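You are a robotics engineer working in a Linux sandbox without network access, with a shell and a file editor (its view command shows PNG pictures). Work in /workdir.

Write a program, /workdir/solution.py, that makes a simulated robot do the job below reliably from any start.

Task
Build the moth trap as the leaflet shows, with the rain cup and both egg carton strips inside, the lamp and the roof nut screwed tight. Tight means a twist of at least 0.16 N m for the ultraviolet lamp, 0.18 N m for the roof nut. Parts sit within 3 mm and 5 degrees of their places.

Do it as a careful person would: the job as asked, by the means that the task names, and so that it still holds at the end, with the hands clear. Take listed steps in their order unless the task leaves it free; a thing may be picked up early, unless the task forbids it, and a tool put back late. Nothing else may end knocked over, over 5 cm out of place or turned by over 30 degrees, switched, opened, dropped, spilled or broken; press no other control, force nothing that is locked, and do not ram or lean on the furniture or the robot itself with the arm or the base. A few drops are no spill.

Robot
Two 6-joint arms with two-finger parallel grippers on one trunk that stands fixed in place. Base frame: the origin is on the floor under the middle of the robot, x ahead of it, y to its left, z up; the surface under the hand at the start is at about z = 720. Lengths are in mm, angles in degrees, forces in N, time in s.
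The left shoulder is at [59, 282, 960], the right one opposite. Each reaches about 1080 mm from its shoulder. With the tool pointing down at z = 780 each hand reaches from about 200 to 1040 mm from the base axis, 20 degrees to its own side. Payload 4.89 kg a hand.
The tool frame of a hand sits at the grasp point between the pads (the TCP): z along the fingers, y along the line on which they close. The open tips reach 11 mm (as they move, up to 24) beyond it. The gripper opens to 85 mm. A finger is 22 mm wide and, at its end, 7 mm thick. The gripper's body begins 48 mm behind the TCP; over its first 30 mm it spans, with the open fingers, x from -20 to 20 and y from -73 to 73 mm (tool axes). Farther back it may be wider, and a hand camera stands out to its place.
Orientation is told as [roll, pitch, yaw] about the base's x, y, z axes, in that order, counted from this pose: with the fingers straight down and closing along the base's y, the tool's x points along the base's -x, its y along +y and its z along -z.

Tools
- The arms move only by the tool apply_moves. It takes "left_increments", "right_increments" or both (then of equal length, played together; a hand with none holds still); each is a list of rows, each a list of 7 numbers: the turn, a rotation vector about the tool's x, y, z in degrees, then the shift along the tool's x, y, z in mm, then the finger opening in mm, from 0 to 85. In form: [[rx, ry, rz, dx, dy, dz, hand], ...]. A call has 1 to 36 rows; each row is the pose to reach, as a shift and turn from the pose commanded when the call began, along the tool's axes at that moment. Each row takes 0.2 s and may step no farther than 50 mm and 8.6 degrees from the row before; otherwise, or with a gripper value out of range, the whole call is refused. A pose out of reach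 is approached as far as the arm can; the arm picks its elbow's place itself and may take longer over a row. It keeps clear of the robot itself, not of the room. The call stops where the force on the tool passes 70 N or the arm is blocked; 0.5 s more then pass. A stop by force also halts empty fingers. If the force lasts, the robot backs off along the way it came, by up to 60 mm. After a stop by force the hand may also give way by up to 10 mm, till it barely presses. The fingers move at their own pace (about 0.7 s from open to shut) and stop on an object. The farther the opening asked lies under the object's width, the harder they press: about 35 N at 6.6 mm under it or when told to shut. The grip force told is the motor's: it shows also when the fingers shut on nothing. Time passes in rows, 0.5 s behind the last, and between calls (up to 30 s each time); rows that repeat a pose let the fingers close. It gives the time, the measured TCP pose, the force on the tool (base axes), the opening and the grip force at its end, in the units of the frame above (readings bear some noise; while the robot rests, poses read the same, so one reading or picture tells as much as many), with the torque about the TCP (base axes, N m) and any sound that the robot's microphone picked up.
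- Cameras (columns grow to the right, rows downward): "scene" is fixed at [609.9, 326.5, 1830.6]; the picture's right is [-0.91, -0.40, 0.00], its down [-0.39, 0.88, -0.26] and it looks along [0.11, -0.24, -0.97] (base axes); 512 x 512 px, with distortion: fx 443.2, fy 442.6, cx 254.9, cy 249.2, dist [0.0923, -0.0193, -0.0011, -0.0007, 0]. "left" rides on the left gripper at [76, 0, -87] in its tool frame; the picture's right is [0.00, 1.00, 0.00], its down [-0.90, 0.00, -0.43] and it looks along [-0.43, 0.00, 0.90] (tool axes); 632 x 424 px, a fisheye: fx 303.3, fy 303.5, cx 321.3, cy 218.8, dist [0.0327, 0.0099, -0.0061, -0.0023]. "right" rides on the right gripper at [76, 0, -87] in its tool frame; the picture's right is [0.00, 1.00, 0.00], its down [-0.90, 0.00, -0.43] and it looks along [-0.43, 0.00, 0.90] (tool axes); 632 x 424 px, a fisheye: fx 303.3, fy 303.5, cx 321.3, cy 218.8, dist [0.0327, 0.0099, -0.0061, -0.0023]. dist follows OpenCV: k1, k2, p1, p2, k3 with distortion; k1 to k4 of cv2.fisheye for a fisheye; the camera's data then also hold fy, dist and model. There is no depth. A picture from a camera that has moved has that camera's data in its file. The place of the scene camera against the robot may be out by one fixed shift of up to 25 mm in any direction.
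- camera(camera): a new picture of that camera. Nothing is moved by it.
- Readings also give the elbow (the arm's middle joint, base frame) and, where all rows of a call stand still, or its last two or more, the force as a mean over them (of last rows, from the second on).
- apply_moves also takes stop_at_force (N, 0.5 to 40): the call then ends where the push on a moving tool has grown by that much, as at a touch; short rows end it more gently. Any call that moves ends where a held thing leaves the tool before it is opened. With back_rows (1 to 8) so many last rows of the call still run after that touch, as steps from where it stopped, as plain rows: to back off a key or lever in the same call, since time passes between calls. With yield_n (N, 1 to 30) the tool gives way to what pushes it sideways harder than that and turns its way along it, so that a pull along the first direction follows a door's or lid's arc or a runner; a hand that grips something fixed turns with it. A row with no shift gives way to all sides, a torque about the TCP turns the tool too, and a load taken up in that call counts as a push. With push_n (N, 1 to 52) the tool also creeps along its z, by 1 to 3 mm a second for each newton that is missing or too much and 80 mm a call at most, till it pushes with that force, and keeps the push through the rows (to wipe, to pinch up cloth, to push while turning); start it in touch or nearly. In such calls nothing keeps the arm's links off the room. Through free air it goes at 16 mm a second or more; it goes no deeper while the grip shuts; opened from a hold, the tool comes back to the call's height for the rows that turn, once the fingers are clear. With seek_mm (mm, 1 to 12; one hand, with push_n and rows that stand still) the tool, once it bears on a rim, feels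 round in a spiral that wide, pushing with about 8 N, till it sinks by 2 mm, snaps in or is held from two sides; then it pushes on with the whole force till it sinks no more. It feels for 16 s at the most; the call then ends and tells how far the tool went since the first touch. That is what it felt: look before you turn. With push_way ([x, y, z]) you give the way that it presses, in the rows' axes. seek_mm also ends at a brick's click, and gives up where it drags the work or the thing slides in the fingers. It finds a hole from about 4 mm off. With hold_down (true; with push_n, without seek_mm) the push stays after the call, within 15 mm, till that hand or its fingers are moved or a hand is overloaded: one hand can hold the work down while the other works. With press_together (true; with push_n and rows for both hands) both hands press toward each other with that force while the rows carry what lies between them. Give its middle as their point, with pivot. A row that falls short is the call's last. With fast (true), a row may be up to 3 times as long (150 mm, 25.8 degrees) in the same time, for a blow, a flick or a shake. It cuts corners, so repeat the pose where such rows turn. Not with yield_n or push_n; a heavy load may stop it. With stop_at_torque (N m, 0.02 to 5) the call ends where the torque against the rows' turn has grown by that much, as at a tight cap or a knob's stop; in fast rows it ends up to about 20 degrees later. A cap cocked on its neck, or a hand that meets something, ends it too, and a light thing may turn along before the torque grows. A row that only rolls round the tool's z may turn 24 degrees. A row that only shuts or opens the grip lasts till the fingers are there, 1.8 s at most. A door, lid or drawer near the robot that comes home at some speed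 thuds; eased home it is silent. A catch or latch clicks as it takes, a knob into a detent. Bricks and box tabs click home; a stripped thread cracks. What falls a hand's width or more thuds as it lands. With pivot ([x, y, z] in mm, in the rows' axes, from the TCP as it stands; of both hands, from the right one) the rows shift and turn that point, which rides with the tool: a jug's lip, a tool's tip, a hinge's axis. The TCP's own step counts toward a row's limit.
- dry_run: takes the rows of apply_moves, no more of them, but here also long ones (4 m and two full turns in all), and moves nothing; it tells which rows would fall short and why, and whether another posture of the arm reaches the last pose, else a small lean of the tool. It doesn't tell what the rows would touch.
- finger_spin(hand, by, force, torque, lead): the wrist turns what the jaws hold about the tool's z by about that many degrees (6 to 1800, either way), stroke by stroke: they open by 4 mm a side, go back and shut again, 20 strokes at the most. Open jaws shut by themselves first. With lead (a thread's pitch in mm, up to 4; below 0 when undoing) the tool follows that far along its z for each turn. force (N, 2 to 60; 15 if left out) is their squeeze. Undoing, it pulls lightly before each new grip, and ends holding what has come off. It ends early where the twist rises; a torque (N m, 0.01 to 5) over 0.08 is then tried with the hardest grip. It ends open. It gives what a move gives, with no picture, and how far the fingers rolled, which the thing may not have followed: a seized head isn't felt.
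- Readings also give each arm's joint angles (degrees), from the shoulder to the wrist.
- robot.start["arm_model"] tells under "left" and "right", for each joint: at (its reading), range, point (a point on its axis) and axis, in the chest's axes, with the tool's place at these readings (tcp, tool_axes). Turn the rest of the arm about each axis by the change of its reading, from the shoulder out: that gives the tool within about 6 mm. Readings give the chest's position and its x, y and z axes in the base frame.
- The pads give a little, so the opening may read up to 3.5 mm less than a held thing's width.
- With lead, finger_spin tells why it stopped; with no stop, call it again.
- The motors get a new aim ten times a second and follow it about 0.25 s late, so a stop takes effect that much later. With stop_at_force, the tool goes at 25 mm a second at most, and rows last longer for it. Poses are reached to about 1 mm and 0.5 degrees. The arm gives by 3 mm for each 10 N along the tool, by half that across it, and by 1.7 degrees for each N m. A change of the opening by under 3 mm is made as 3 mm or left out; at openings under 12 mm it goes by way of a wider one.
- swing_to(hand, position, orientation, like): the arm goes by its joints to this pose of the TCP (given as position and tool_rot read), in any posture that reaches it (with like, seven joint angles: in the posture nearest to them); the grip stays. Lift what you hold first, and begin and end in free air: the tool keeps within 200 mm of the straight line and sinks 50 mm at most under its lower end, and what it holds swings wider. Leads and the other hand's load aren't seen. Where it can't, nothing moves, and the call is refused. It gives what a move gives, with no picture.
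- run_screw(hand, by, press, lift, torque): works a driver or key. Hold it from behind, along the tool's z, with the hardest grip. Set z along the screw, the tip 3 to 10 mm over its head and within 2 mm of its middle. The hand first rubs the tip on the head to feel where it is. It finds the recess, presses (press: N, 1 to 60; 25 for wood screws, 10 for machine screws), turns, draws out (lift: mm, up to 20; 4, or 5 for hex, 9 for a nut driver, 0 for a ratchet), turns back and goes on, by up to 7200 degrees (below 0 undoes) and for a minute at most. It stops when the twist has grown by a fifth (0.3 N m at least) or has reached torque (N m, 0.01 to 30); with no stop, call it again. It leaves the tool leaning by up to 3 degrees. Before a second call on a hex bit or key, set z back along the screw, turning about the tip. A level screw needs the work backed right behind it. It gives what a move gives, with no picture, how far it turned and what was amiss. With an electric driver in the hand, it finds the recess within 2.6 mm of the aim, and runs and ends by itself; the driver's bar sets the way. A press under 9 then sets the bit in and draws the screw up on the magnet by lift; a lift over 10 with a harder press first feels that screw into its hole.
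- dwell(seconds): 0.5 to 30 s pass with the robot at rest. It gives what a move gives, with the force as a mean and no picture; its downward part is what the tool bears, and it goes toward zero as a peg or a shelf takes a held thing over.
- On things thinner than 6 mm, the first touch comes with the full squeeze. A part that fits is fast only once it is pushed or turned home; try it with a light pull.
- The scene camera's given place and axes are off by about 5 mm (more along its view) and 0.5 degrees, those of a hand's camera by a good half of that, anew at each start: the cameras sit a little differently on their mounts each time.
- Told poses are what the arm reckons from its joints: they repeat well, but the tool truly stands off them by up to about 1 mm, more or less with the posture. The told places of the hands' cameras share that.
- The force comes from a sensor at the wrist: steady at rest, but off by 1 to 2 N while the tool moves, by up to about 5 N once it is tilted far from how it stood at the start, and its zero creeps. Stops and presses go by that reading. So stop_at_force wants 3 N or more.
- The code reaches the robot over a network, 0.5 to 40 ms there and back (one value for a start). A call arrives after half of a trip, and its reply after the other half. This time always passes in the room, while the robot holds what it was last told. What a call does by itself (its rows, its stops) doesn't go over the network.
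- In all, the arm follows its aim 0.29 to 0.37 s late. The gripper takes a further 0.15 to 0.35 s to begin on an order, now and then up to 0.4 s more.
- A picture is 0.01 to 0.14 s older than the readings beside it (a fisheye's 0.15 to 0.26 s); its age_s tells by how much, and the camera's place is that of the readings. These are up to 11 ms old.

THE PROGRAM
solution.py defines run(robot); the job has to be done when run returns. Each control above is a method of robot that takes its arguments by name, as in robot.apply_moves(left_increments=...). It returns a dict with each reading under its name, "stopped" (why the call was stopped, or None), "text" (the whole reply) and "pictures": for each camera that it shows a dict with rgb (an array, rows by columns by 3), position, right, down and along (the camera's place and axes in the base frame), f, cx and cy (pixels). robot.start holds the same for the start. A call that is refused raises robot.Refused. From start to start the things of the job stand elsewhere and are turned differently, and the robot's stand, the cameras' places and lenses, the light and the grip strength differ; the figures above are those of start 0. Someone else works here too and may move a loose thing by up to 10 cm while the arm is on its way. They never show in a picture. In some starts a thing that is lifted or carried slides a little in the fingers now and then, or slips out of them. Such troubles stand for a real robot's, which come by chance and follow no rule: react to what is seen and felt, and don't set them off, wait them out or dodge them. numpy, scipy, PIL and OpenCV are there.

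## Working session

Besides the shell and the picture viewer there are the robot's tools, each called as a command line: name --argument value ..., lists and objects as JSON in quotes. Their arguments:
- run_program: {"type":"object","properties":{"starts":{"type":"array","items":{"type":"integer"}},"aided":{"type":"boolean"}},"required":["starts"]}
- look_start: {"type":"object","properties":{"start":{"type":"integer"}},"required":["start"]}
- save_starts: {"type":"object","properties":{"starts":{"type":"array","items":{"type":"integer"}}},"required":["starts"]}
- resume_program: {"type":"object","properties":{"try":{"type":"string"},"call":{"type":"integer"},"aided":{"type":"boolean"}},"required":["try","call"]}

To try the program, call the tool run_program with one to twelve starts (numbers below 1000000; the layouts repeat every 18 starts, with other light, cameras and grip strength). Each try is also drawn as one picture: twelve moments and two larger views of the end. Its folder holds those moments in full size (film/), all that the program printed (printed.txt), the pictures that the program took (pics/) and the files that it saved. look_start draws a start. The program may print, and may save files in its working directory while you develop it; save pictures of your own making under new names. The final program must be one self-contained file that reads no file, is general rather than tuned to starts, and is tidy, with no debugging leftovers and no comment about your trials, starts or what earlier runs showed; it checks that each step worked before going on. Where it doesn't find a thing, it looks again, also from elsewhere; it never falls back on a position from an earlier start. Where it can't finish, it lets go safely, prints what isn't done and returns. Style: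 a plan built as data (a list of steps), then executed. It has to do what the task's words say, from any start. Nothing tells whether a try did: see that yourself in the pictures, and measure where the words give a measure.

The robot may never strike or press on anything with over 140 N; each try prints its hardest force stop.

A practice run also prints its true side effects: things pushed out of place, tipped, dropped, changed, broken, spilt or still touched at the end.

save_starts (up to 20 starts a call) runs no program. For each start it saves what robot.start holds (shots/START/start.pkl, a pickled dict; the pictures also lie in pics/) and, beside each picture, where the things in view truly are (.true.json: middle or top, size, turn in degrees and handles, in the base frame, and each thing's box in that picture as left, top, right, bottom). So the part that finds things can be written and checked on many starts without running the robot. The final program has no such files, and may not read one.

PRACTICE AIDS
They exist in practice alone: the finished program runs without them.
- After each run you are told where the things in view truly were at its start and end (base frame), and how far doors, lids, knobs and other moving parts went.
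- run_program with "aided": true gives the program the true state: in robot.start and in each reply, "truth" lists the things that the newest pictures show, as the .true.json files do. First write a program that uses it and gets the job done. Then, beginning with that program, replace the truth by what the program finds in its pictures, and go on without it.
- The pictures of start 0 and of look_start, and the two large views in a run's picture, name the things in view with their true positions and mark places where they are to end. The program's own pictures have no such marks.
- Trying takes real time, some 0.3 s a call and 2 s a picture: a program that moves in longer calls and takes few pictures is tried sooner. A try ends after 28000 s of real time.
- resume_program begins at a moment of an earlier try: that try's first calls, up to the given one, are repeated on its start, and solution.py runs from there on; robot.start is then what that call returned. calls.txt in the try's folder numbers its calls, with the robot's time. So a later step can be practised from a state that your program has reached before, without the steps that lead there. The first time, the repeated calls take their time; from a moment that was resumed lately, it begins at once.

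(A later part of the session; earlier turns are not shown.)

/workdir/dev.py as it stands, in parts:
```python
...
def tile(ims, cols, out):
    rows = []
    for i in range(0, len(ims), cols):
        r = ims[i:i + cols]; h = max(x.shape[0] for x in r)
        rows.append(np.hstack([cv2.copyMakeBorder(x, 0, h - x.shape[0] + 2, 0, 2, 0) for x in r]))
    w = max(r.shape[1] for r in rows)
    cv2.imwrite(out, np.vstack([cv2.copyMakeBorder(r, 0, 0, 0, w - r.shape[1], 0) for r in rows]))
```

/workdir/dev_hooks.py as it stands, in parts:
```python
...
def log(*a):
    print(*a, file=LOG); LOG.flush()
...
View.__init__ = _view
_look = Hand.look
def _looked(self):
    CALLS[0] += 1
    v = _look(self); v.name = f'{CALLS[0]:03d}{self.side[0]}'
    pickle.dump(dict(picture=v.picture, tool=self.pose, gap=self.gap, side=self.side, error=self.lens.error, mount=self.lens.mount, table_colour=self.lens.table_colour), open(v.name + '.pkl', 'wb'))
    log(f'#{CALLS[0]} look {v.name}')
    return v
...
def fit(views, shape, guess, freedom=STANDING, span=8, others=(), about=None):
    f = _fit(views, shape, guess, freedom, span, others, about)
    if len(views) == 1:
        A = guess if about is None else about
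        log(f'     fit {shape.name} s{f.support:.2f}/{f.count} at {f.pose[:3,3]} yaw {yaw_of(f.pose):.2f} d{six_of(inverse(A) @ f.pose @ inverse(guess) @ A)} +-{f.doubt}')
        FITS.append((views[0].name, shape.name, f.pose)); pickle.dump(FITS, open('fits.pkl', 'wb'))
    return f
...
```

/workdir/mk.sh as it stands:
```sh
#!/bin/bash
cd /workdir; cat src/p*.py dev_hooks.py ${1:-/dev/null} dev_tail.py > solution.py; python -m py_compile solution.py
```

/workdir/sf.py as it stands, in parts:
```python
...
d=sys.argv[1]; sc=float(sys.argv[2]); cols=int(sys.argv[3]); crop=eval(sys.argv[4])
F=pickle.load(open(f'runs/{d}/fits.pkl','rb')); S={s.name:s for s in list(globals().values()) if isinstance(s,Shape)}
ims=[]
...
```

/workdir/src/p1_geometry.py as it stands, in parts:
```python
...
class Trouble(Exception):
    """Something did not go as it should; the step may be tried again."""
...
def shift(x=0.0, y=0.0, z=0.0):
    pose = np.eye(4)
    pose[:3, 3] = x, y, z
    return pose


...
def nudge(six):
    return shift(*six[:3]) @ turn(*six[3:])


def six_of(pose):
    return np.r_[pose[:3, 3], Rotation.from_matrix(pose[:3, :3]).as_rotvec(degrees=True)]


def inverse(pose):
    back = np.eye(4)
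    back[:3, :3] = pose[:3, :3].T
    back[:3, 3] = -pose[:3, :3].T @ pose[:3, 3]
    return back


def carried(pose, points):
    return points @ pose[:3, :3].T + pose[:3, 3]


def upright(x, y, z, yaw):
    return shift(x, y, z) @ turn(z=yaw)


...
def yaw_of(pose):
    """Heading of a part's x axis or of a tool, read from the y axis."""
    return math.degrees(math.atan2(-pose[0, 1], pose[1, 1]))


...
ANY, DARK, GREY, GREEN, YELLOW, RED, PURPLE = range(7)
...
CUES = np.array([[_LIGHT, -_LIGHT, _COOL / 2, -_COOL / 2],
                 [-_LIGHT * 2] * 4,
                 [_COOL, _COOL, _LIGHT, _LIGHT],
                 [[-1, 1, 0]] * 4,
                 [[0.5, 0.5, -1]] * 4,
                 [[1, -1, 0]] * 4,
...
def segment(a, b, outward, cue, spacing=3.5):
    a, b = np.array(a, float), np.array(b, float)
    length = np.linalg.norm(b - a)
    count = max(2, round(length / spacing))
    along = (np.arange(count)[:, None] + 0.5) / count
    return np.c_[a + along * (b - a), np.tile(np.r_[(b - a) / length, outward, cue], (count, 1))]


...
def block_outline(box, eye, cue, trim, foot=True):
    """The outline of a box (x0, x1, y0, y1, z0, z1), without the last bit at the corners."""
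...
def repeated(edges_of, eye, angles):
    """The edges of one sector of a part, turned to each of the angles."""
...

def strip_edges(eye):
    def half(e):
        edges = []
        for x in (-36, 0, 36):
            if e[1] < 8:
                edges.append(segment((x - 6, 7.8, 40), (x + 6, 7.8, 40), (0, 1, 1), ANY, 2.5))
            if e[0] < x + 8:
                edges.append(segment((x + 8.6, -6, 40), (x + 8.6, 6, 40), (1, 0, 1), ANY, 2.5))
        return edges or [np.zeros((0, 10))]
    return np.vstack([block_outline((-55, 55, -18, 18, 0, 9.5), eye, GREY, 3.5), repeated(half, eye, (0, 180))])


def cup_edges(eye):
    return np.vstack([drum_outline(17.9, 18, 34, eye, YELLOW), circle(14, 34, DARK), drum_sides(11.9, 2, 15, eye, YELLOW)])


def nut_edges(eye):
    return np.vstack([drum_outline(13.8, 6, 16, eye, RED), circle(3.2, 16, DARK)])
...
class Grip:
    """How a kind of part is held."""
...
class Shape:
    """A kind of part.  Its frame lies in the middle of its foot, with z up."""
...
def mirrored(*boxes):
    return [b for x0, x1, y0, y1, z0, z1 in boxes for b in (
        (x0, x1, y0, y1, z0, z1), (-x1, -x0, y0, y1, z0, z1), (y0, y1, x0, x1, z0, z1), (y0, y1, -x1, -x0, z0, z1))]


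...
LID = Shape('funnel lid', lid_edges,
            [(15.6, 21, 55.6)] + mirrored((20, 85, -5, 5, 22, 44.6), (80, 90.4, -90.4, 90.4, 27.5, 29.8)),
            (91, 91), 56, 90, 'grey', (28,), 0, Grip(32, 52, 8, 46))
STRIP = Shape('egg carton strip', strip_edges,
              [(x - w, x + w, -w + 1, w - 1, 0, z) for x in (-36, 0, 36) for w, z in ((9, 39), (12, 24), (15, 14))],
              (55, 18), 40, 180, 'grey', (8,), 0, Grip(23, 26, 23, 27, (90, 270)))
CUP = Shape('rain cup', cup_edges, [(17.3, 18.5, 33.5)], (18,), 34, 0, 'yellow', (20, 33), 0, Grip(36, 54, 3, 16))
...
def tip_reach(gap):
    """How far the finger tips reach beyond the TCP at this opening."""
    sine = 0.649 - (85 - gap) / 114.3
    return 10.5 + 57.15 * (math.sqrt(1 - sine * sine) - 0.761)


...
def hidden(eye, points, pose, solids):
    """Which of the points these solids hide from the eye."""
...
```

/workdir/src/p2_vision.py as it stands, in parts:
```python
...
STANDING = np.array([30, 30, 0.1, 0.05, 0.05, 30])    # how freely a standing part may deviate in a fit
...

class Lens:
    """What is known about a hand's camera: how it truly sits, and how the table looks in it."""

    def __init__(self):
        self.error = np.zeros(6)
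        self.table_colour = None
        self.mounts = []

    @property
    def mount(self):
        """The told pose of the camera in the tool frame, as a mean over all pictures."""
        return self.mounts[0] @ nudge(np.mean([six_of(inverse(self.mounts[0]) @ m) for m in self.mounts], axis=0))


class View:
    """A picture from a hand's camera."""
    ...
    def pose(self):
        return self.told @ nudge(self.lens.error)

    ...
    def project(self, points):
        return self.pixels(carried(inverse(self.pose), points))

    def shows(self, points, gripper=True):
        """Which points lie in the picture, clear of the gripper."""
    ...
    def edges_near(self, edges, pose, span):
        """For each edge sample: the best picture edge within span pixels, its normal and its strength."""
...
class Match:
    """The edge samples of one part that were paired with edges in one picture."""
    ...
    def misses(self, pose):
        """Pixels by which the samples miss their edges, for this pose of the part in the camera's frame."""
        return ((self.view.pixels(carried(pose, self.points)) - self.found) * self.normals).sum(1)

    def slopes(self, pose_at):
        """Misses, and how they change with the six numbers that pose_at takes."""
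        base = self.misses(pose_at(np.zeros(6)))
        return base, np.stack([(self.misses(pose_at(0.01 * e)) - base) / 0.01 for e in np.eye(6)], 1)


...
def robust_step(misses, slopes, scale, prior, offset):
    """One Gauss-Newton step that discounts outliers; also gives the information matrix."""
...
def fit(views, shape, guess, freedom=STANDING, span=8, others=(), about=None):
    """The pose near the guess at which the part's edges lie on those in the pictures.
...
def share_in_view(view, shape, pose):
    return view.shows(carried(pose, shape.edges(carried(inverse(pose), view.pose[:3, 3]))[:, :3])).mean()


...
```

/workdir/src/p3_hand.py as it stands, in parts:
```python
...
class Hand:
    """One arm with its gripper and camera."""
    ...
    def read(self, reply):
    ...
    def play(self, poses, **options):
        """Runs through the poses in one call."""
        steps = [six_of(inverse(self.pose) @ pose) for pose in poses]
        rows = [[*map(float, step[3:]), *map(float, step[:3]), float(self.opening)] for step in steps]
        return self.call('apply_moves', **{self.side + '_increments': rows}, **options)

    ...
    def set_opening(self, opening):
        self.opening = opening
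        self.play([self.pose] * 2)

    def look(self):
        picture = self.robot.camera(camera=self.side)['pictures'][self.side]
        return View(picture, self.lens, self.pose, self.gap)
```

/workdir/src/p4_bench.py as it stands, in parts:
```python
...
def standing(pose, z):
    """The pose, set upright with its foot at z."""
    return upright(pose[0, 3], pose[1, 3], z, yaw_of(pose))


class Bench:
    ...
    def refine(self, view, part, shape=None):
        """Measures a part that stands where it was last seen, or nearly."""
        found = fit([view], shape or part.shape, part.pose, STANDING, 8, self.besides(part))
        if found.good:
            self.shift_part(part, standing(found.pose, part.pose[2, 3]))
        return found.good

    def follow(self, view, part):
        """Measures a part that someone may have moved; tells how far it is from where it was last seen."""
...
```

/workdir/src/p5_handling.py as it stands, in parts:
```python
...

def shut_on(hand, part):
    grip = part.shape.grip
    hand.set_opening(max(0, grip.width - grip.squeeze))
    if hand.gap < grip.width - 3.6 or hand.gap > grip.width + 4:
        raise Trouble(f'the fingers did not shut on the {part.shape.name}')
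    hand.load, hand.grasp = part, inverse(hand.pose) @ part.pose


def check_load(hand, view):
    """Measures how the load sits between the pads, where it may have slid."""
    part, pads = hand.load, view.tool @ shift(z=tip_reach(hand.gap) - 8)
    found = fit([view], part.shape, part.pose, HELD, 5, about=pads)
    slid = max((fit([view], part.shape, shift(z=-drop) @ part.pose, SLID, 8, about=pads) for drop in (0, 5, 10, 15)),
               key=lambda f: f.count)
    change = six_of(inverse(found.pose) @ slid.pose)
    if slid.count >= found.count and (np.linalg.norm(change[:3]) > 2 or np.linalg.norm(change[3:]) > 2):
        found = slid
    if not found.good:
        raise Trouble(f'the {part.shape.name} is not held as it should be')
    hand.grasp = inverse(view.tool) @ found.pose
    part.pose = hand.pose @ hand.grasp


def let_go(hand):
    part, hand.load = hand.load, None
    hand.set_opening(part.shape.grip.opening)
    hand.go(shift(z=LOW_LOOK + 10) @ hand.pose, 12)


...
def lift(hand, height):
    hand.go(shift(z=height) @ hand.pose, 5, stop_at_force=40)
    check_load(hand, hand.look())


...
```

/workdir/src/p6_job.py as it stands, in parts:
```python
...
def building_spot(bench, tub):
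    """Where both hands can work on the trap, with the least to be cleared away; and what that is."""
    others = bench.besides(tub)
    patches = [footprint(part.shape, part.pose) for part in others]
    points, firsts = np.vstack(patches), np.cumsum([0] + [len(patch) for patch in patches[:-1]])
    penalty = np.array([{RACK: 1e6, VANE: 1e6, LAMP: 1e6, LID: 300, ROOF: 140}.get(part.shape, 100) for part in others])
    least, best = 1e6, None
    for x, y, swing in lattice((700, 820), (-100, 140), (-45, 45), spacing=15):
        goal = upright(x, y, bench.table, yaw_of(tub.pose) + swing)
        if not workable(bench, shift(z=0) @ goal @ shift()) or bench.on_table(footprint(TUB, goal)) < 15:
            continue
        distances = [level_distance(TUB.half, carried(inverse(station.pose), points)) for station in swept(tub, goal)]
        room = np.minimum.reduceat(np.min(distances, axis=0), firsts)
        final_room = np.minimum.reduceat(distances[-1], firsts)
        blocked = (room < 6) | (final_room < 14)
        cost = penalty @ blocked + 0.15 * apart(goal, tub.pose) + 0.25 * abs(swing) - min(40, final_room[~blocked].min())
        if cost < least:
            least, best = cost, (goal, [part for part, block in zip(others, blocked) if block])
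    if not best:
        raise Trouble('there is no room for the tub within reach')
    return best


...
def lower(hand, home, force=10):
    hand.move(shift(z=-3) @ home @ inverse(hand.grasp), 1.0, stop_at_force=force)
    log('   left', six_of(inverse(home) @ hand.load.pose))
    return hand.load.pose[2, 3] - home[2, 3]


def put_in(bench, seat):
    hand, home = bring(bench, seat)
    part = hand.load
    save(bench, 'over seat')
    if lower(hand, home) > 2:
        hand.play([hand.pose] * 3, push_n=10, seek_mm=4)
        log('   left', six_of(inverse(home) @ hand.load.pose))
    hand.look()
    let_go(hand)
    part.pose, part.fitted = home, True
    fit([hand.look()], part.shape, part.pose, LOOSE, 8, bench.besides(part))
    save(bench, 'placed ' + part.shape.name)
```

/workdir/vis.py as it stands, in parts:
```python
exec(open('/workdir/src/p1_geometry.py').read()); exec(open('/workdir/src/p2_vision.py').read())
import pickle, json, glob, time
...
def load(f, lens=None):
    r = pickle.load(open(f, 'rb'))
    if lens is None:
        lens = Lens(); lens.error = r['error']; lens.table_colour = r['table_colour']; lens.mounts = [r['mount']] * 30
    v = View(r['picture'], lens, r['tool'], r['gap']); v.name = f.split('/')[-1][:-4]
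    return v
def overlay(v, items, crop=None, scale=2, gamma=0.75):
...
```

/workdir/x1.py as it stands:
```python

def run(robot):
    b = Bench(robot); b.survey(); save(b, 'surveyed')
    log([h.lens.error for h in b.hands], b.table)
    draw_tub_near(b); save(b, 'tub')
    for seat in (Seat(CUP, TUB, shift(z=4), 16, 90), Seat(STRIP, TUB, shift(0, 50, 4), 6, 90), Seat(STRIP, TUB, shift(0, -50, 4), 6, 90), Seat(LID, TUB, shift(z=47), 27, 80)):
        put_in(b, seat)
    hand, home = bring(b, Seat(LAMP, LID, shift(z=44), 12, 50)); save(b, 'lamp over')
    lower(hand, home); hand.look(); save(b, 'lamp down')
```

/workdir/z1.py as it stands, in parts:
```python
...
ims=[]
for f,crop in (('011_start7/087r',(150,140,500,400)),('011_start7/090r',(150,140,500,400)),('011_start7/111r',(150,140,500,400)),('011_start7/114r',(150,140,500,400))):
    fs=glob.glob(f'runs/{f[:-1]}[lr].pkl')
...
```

View /workdir/v/m.png

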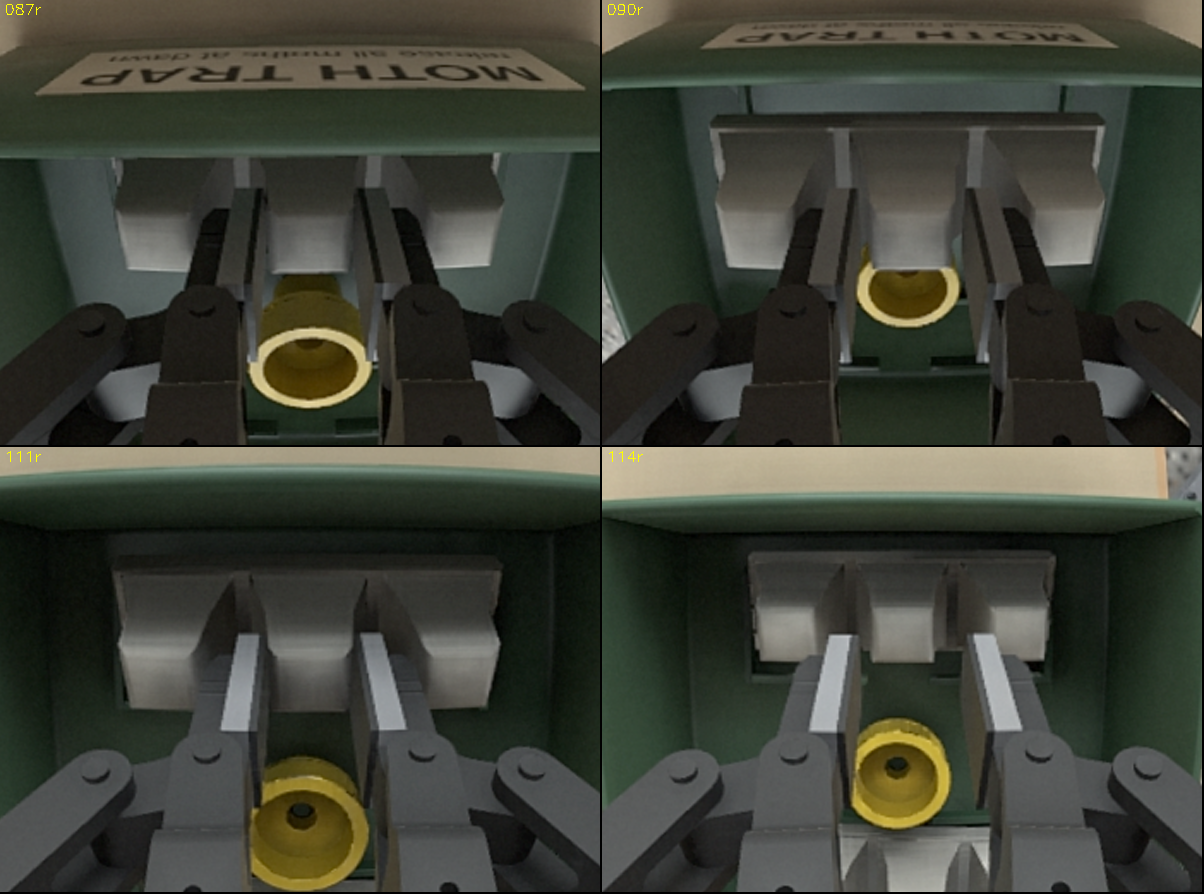

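```bash
cd /workdir && cat > tune.py <<'E'
from vis import *
from dev import tile
def lenses(d):
    st=pickle.load(open(sorted(glob.glob(f'runs/{d}/state_*.pkl'))[0],'rb')); out={}
    for s,(e,c,m,*_) in zip('lr',st['hands']):
        l=Lens(); l.error,l.table_colour,l.mounts=e,c,[m]*30; out[s]=l
    return out
def views_of(d,nums):
    L=lenses(d); return [load(f,L[f[-5]]) for n in nums for f in glob.glob(f'runs/{d}/{n:03d}[lr].pkl')]
def tune(edges_of, p, solids, groups, prior=2.0, widths=(4,3,2.5,2,2,2)):
    """groups: [views, pose, freedom, others]"""
    names=list(p); n=len(names); p0=np.array([p[k] for k in names],float); x=np.zeros(n+6*len(groups))
    pri=np.r_[np.full(n,prior),np.concatenate([g[2] for g in groups])]
    for w in widths:
        M,S=[],[]; tot=0
        for gi,(views,pose0,fr,others) in enumerate(groups):
            own=slice(n+6*gi,n+6*gi+6); pose=pose0@nudge(x[own])
            for v in views:
                eye=v.pose[:3,3]; le=carried(inverse(pose),eye); q=dict(zip(names,p0+x[:n]))
                e=edges_of(le,**q); pts=carried(pose,e[:,:3]); seen=v.shows(pts)&~hidden(eye,pts,pose,solids)
                for o in others: seen&=~hidden(eye,pts,o.pose,o.shape.solids)
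                if seen.sum()<8: continue
                f,nr,s=v.edges_near(e[seen],pose,w); ok=s>0.006; idx=np.flatnonzero(seen)[ok]; tot+=seen.sum()
                m=Match(v,e[idx,:3],f[ok],nr[ok],0); B=np.zeros((len(idx),len(x)))
                miss,B[:,own]=m.slopes(lambda d: inverse(v.pose)@pose0@nudge(x[own]+d))
                for k,name in enumerate(names):
                    e2=edges_of(le,**{**q,name:q[name]+1e-4})
                    if len(e2)==len(e): B[:,k]=(Match(v,e2[idx,:3],m.found,m.normals,0).misses(inverse(v.pose)@pose)-miss)/1e-4
                M.append(miss); S.append(B)
        M=np.concatenate(M); S=np.vstack(S); st,info=robust_step(M,S,w/2,pri,x); x+=st
    sd=np.sqrt(np.diag(np.linalg.inv(info)))
    print('support',(np.abs(M+S@st)<1).sum()/tot, (np.abs(M+S@st)<.5).sum()/tot,' '.join(f'{k}={a:.2f}±{s:.2f}' for k,a,s in zip(names,p0+x[:n],sd)))
    return dict(zip(names,p0+x[:n])),[g[1]@nudge(x[n+6*i:n+6*i+6]) for i,g in enumerate(groups)]
def drawn(v,edges_of,p,solids,pose,pad=12,size=520,gamma=1.0):
    sh=Shape('x',lambda e:edges_of(e,**p),solids); uv=v.project(carried(pose,sh.edges(carried(inverse(pose),v.pose[:3,3]))[:,:3]))
    a=np.maximum(uv.min(0)-pad,0); b=np.minimum(uv.max(0)+pad,[632,424]); return overlay(v,[(sh,pose)],(*a,*b),size/max(b-a),gamma)
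E
cat > z2.py <<'E'
from tune import *
import vis
vis.CUES=np.vstack([CUES,[[[-1,0,1],[-1,0,1],[.75,-1.5,.75],[.75,-1.5,.75]]]]); PULP=7
def E(eye,L,W,h,a,b,na,nb,nz,pitch):
    def half(e):
        edges=[]
        for x in (-pitch,0,pitch):
            if e[1]<b: edges.append(segment((x-7,b,40),(x+7,b,40),(0,1,1),ANY,2))
            if e[0]<x+a: edges.append(segment((x+a,-7,40),(x+a,7,40),(1,0,1),ANY,2.5))
        return edges or [np.zeros((0,10))]
    return np.vstack([block_outline((-L,L,-W,W,0,h),eye,PULP,3.5),repeated(half,eye,(0,180))])
solids=[(x-w,x+w,-w,w,0,z) for x in (-36,0,36) for w,z in ((8.3,39),(10.5,24),(13,14))]
sv=[3,6,8,12,16,19,21,23]
G=[]
for d,nums,n in (('011_start7',[69,71],69),('011_start7',[93,95],93),('011_start3',[70,72],70),('008_start2',[70,72],70)):
    F=pickle.load(open(f'runs/{d}/fits.pkl','rb')); c=[p for m,k,p in F if int(m[:3])==n and 'strip' in k]
    if not c: print('none',d); continue
    V=views_of(d,nums+sv); V=V[:2]+[v for v in V[2:] if share_in_view(v,STRIP,c[0])>.9 and np.linalg.norm((v.pose-c[0])[:3,3])<480]
    G.append([V,upright(*c[0][:2,3],720,yaw_of(c[0])),STANDING,()]); print(d,len(V))
p,P=tune(E,dict(L=55,W=18,h=9.5,a=9,b=9,na=11,nb=11,nz=24,pitch=36),solids,G)
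for g,q in zip(G,P): print(q[:3,3],yaw_of(q),yaw_of(g[1]))
tile([drawn(v,E,p,solids,q) for g,q in zip(G[:3],P) for v in g[0][:3]],3,'v/m.png')
E
python z2.py
```

```text
011_start7 5
011_start7 4
011_start3 6
008_start2 6
support 0.7258437355524734 0.478502080443828 L=54.75±0.10 W=17.04±0.07 h=12.71±0.30 a=8.69±0.06 b=7.46±0.09 na=11.00±2.00 nb=11.00±2.00 nz=24.00±2.00 pitch=35.82±0.08
[695.48 -82.16 720.03] 109.48737397664041 108.67509604523501
[ 935.83 -345.55  719.98] 92.01308034289166 91.80258994226253
[ 739.34 -120.12  719.97] 95.05166374180877 95.07433119734357
[ 642.61 -172.52  720.06] 168.1017252857657 167.6560289878162
```

View /workdir/v/m.png

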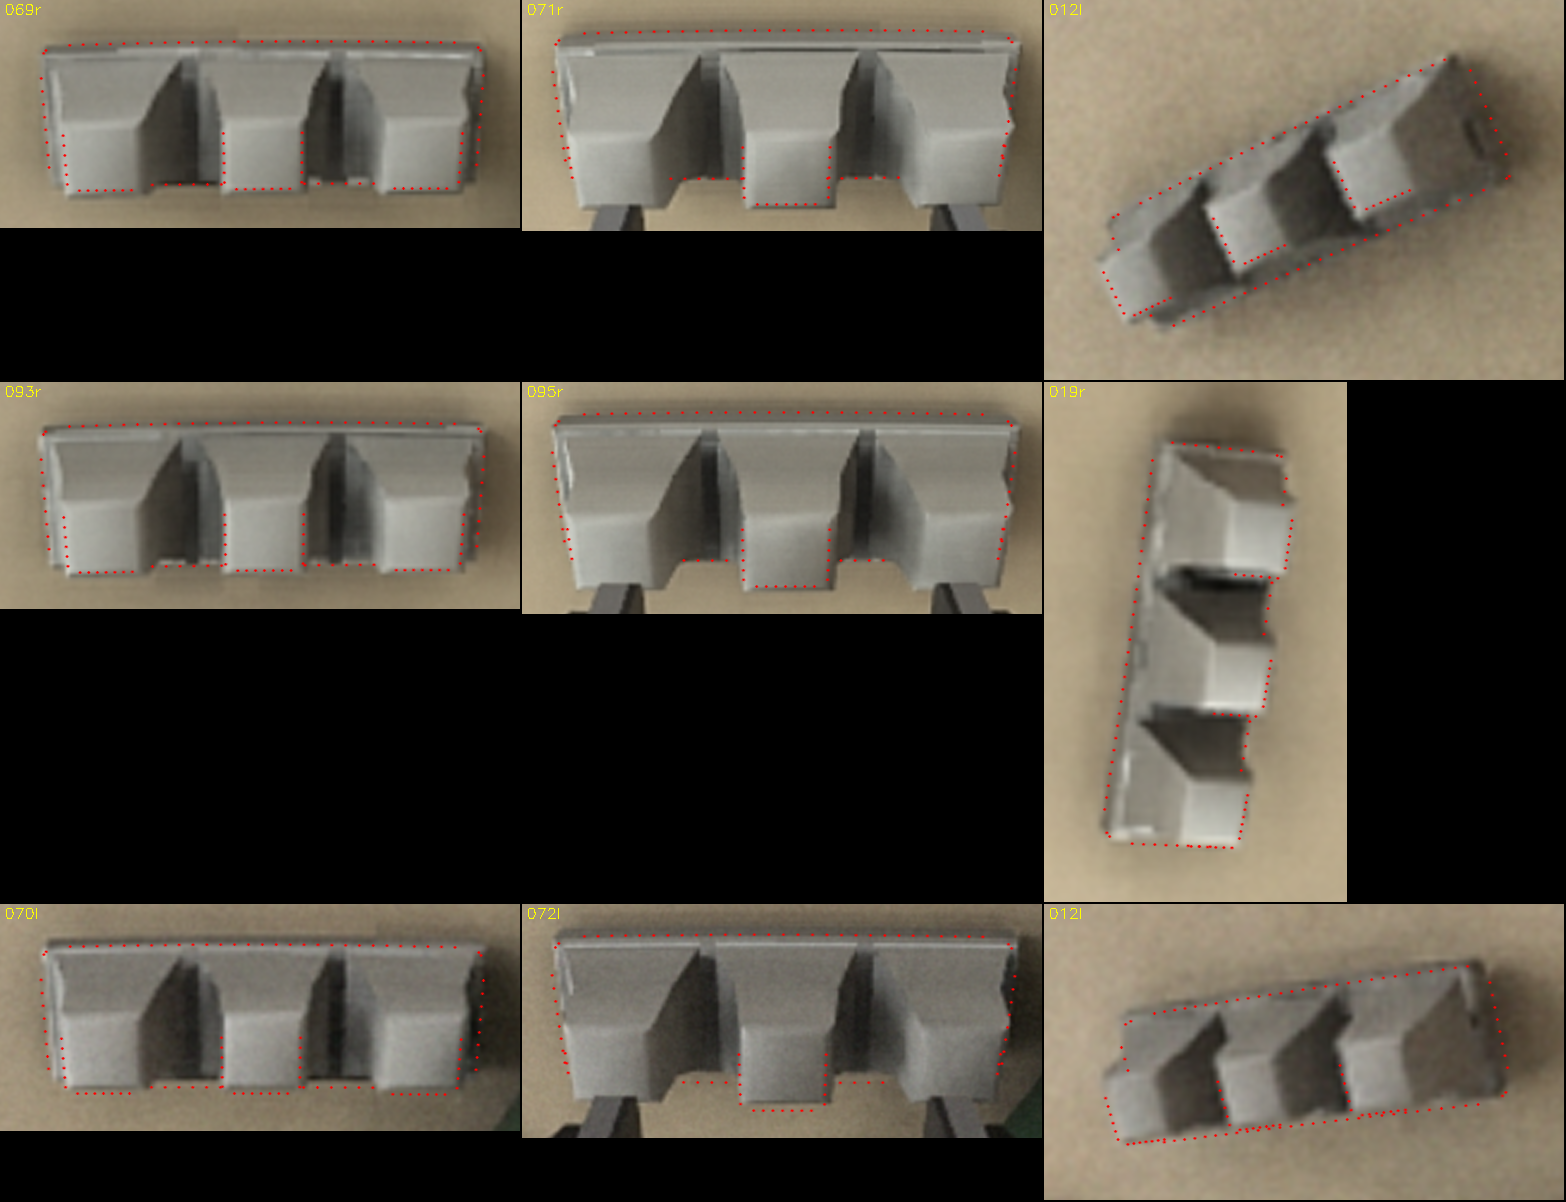

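```bash
cd /workdir && cat > z2.py <<'E'
from tune import *
import vis
def E(eye,L,W,h,a,b,na,nb,nz,fa,fb):
    def half(e):
        edges=[]
        for x in (-36,0,36):
            edges.append(segment((x-7,b,40),(x+7,b,40),(0,1,1),ANY,2)) if e[1]<b else 0
            edges.append(segment((x+a,-7,40),(x+a,7,40),(1,0,1),ANY,2.5)) if e[0]<x+a+20 else 0
            for s in (-1,1):
                if e[1]>15 and not (x*s>0):
                    A,B,C=np.array([x+s*a,b,40]),np.array([x+s*na,nb,nz]),np.array([x+s*fa,fb,8])
                    edges+=[segment(A+.1*(B-A),B,(s,0,0),ANY,3.7),segment(B,C,(s,0,0),ANY,3.3)]
        if e[1]>W: edges.append(segment((-50,W,h),(50,W,h),(0,1,0),ANY,5))
        return edges or [np.zeros((0,10))]
    return np.vstack([block_outline((-L,L,-W,W,0,h),eye,GREY,3.5),repeated(half,eye,(0,180))])
solids=[(x-w,x+w,-w,w,0,z) for x in (-36,0,36) for w,z in ((8.3,39),(10,24),(12,14))]
sv=[3,6,8,12,16,19,21,23]
G=[]
for d,nums,n,dy in (('011_start7',[69,71],69,0),('011_start7',[93,95],93,0),('011_start3',[70,72],70,0),('008_start2',[70,72],70,0)):
    F=pickle.load(open(f'runs/{d}/fits.pkl','rb')); c=[p for m,k,p in F if int(m[:3])==n and 'strip' in k]
    V=views_of(d,nums+sv); V=V[:2]+[v for v in V[2:] if share_in_view(v,STRIP,c[0])>.9 and np.linalg.norm((v.pose-c[0])[:3,3])<480]
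    p=dict(L=55,W=18,h=8,a=9,b=9,na=11,nb=11,nz=24,fa=15.5,fb=15.5); sh=Shape('x',lambda e:E(e,**p),solids)
    fs=[fit(V[:2],sh,upright(*c[0][:2,3],720,yaw_of(c[0]))@shift(y=y),STANDING,3.5) for y in (-3,-2,-1,0,1,2,3)]
    print([(round(f.support,2),round(six_of(inverse(c[0])@f.pose)[1],1)) for f in fs])
    G.append([V[:2],max(fs,key=lambda f:f.support).pose,STANDING,()])
p,P=tune(E,p,solids,G,widths=(2.5,2,2,2,2,2))
for g,q in zip(G,P): print(q[:3,3],yaw_of(q),yaw_of(g[1]))
tile([drawn(v,E,p,solids,q) for g,q in zip(G,P) for v in g[0][:2]],3,'v/m.png')
E
python z2.py
```

```text
[(0.54, np.float64(-0.9)), (0.53, np.float64(-0.9)), (0.55, np.float64(-0.1)), (0.62, np.float64(0.4)), (0.57, np.float64(1.3)), (0.66, np.float64(1.7)), (0.63, np.float64(1.9))]
[(0.5, np.float64(-1.6)), (0.49, np.float64(-1.6)), (0.52, np.float64(-0.3)), (0.61, np.float64(0.8)), (0.62, np.float64(0.8)), (0.59, np.float64(0.9)), (0.47, np.float64(1.7))]
[(0.62, np.float64(-0.2)), (0.63, np.float64(-0.2)), (0.63, np.float64(-0.2)), (0.63, np.float64(-0.2)), (0.58, np.float64(1.4)), (0.71, np.float64(2.4)), (0.71, np.float64(2.4))]
[(0.57, np.float64(-1.6)), (0.7, np.float64(-0.7)), (0.7, np.float64(-0.7)), (0.72, np.float64(-0.7)), (0.7, np.float64(-0.5)), (0.54, np.float64(1.5)), (0.54, np.float64(1.5))]
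support 0.7073770491803278 0.4959016393442623 L=55.91±0.11 W=18.18±0.08 h=7.78±0.24 a=8.73±0.06 b=7.74±0.14 na=11.12±0.23 nb=12.82±0.42 nz=25.21±1.08 fa=17.09±0.44 fb=17.76±0.76
[696.78 -81.54 719.99] 109.71316211484414 109.47840141469823
[ 937.05 -345.45  719.99] 91.93351460275298 91.65220870285903
[ 738.13 -119.53  720.05] 95.14632996393286 95.03631016789083
[ 642.93 -171.16  720.04] 167.92319956975464 167.69432665289327
```

View /workdir/v/m.png

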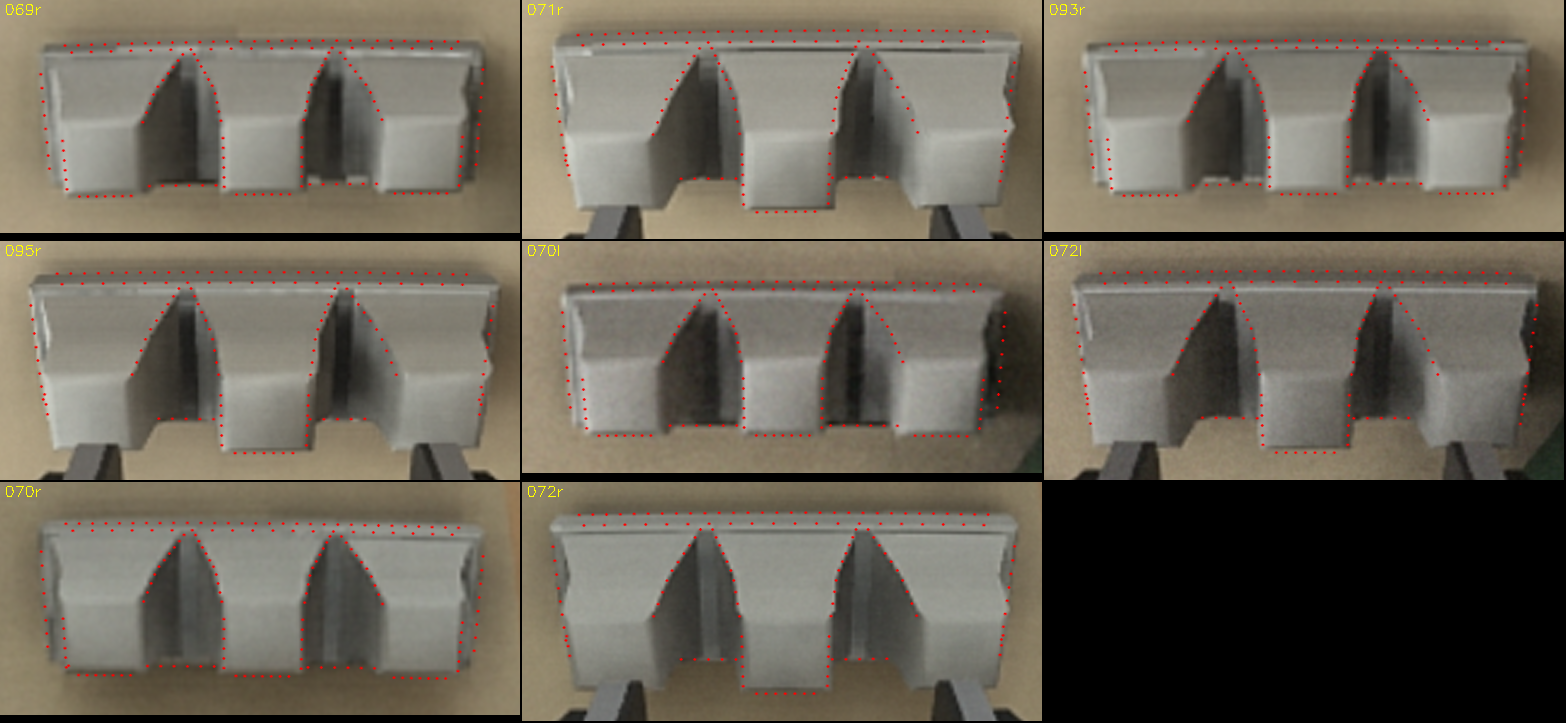

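```bash
cd /workdir && python - <<'E'
import re
p=open('src/p1_geometry.py').read()
a=p.index('def strip_edges'); b=p.index('def cup_edges')
p=p[:a]+'''def strip_edges(eye):
    def half(e):
        edges = [segment((-50, 18, 8), (50, 18, 8), (0, 1, 0), ANY, 5)] if e[1] > 18 else [np.zeros((0, 10))]
        for x in (-36, 0, 36):
            if e[1] < 8:
                edges.append(segment((x - 7, 7.8, 40), (x + 7, 7.8, 40), (0, 1, 1), ANY, 2))
            if e[0] < x + 28:
                edges.append(segment((x + 8.7, -7, 40), (x + 8.7, 7, 40), (1, 0, 1), ANY, 2.5))
            for s in (-1, 1):
                if e[1] > 15 and s * x <= 0:
                    top, neck, foot = [(x + s * u, v, z) for u, v, z in ((8.9, 8.6, 38.5), (11.1, 12.2, 25), (16.8, 17.2, 8))]
                    edges += [segment(top, neck, (s, 0, 0), ANY), segment(neck, foot, (s, 0, 0), ANY)]
        return edges
    return np.vstack([block_outline((-55.3, 55.3, -18, 18, 0, 8), eye, GREY, 3.5), repeated(half, eye, (0, 180))])


'''+p[b:]
p=p.replace("""[(x - w, x + w, -w + 1, w - 1, 0, z) for x in (-36, 0, 36) for w, z in ((9, 39), (12, 24), (15, 14))],
              (55, 18), 40, 180, 'grey', (8,), 0, Grip(23, 26, 23, 27, (90, 270)))""","""[(-54, 54, -17, 17, 0.5, 7.5)] + [(x - w, x + w, -w, w, 0, z) for x in (-36, 0, 36) for w, z in ((7.5, 39.5), (10, 24), (12, 14))],
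              (55, 18), 40, 180, 'grey', (8,), 0, Grip(22.3, 26, 22.3, 30, (90, 270)))""")
p=p.replace("[(15.6, 21, 55.6)] + mirrored(","[(15.6, 21, 55.6), (-79, 79, -79, 79, 20, 21)] + mirrored(")
open('src/p1_geometry.py','w').write(p)

p=open('src/p2_vision.py').read()
a=p.index('HELD = '); b=p.index('class Lens')
p=p[:a]+'''GRIPPED = np.array([3, 0.5, 0.05, 0.05, 0.1, 0.3])  # the same for one that was just gripped, in level axes of the pads
SLID = np.array([0.02, 0.02, 8, 0.02, 0.02, 0.02])  # for one that may have slid down between them
ASKEW = np.array([4, 0.3, 8, 0.1, 5, 0.3])          # and for one that may have shifted or swung there


'''+p[b:]
open('src/p2_vision.py','w').write(p)

p=open('src/p5_handling.py').read()
a=p.index('def shut_on'); b=p.index('def let_go')
p=p[:a]+'''def pad_frame(hand, tool):
    """A level frame between the pads, with y along the line on which they close."""
    return upright(*(tool @ shift(z=tip_reach(hand.gap) - 8))[:3, 3], yaw_of(tool))


def shut_on(hand, part, grip):
    """Shuts the fingers on the part, which they centre and square, and measures how it sits."""
    hold = part.shape.grip
    hand.set_opening(max(0, hold.width - hold.squeeze))
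    if abs(hand.gap - hold.width) > 3.7:
        raise Trouble(f'the fingers did not shut on the {part.shape.name}')
    view = hand.look()
    pads = pad_frame(hand, view.tool)
    squared = standing(view.tool @ inverse(grip), part.pose[2, 3])
    squared = shift(*pads[:3, 0] * (pads[:3, 0] @ (part.pose - squared)[:3, 3])) @ squared
    found = fit([view], part.shape, squared, GRIPPED, 3.5, about=pads)
    hand.load, hand.grasp = part, inverse(view.tool) @ (found.pose if found.good else squared)
    part.pose = hand.pose @ hand.grasp


def check_load(hand, view):
    """Measures how the load sits between the pads, where it may have slid."""
    part, pads = hand.load, pad_frame(hand, view.tool)
    before = view.tool @ hand.grasp
    found = max((fit([view], part.shape, shift(z=-drop) @ before, SLID, 3.5, about=pads) for drop in range(0, 16, 2)),
                key=lambda f: f.support * math.sqrt(f.count))
    if abs(found.pose[2, 3] - before[2, 3]) < 0.8:
        found.pose = before
    askew = fit([view], part.shape, found.pose, ASKEW, 8, about=pads)
    if askew.support > found.support + 0.15:
        found = askew
    if not found.good:
        raise Trouble(f'the {part.shape.name} is not held as it should be')
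    hand.grasp = inverse(view.tool) @ found.pose
    part.pose = hand.pose @ hand.grasp
    log('   load', round(found.support, 2), found.count, six_of(inverse(before) @ found.pose), 'askew', round(askew.support, 2), six_of(inverse(before) @ askew.pose))


'''+p[b:]
p=p.replace("shut_on(hand, part)\n            return","shut_on(hand, part, grip)\n            return")
p=p.replace("""5, stop_at_force=40)
    check_load(hand, hand.look())""","5, stop_at_force=40)")
open('src/p5_handling.py','w').write(p)
p=open('src/p6_job.py').read()
p=p.replace("""    check_load(hand, view)
    bench.follow(view, base)""","""    check_load(hand, view)
    bench.refine(view, base)""").replace("shift(z=0) @ goal @ shift()","goal")
p=p.replace("""    if lower(hand, home) > 2:
        hand.play([hand.pose] * 3, push_n=10, seek_mm=4)
        log('   left', six_of(inverse(home) @ hand.load.pose))
""","""    lower(hand, home)
""")
open('src/p6_job.py','w').write(p)
p=open('dev_hooks.py').read()
p=p.replace("""    if len(views) == 1:
        A =""","""    if len(views) == 1 and sys._getframe(1).f_code.co_name not in ('<genexpr>', '<listcomp>', 'check_load', 'detect'):
        A =""")
p=p.replace("""    picture = self.robot.camera""","XX")
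p=p.replace("""_look = Hand.look
def _looked(self):
    CALLS[0] += 1
    v = _look(self); v.name""","""def _looked(self):
    CALLS[0] += 1
    r = self.robot.camera(camera=self.side); self.truth = r.get('truth')
    v = View(r['pictures'][self.side], self.lens, self.pose, self.gap); v.name""").replace("dict(picture=v.picture,","dict(truth=self.truth, picture=v.picture,")
open('dev_hooks.py','w').write(p)
E
./mk.sh x1.py
```

```text
(no output)
```

run_program --starts '[3]' --aided true

```text
start 3: the program ran to its end; ended at 243 s after 158 calls; force stops 0; side effects: trap lamp is still touched; picture: runs/013_start3/film.png
truly, at the start (base frame, mm): moth trap tub middle [893.0, -29.0, 757.0], turned 21.0 degrees; egg carton strip middle [738.0, -120.0, 740.0], turned -85.0 degrees; egg carton strip middle [744.0, -420.0, 740.0], turned 132.0 degrees; rain cup middle [880.0, -449.0, 737.0], turned 152.0 degrees; funnel lid middle [896.0, 374.0, 748.0], turned -67.0 degrees; vane middle [694.0, 369.0, 774.0], turned -87.0 degrees; vane middle [696.0, 327.0, 774.0], turned -87.0 degrees; vane middle [698.0, 285.0, 774.0], turned -87.0 degrees; vane middle [701.0, 243.0, 774.0], turned -87.0 degrees; rain roof middle [925.0, -283.0, 730.0], turned -179.0 degrees; ultraviolet lamp middle [704.0, 191.0, 793.0], turned -87.0 degrees; roof nut middle [804.0, -219.0, 728.0], turned -125.0 degrees; vane rack middle [699.0, 279.0, 732.0], turned -87.0 degrees
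truly, at the end (base frame, mm): moth trap tub middle [802.0, 27.0, 757.0], turned 66.0 degrees; egg carton strip middle [844.0, 9.0, 748.0], turned 66.0 degrees; rain cup middle [785.0, 35.0, 741.0], turned -127.0 degrees; funnel lid middle [793.0, 32.0, 810.0], turned -114.0 degrees; vane middle [694.0, 369.0, 774.0], turned -87.0 degrees; vane middle [696.0, 327.0, 774.0], turned -87.0 degrees; vane middle [698.0, 285.0, 774.0], turned -87.0 degrees; vane middle [701.0, 243.0, 774.0], turned -87.0 degrees; rain roof middle [925.0, -283.0, 730.0], turned -179.0 degrees; ultraviolet lamp middle [802.0, 28.0, 897.0], turned -110.0 degrees; roof nut middle [804.0, -219.0, 728.0], turned -125.0 degrees; vane rack middle [699.0, 279.0, 732.0], turned -87.0 degrees; leaflet middle [1188.0, 23.0, 853.0], turned -105.0 degrees
CRASH ^^^^^^^^^^^^^^^
  File "solution.py", line 1190, in bring
    check_load(hand, view)
    ~~~~~~~~~~^^^^^^^^^^^^
  File "solution.py", line 1034, in check_load
    raise Trouble(f'the {part.shape.name} is not held as it should be')
<run_path>.Trouble: the ultraviolet lamp is not held as it should be
```

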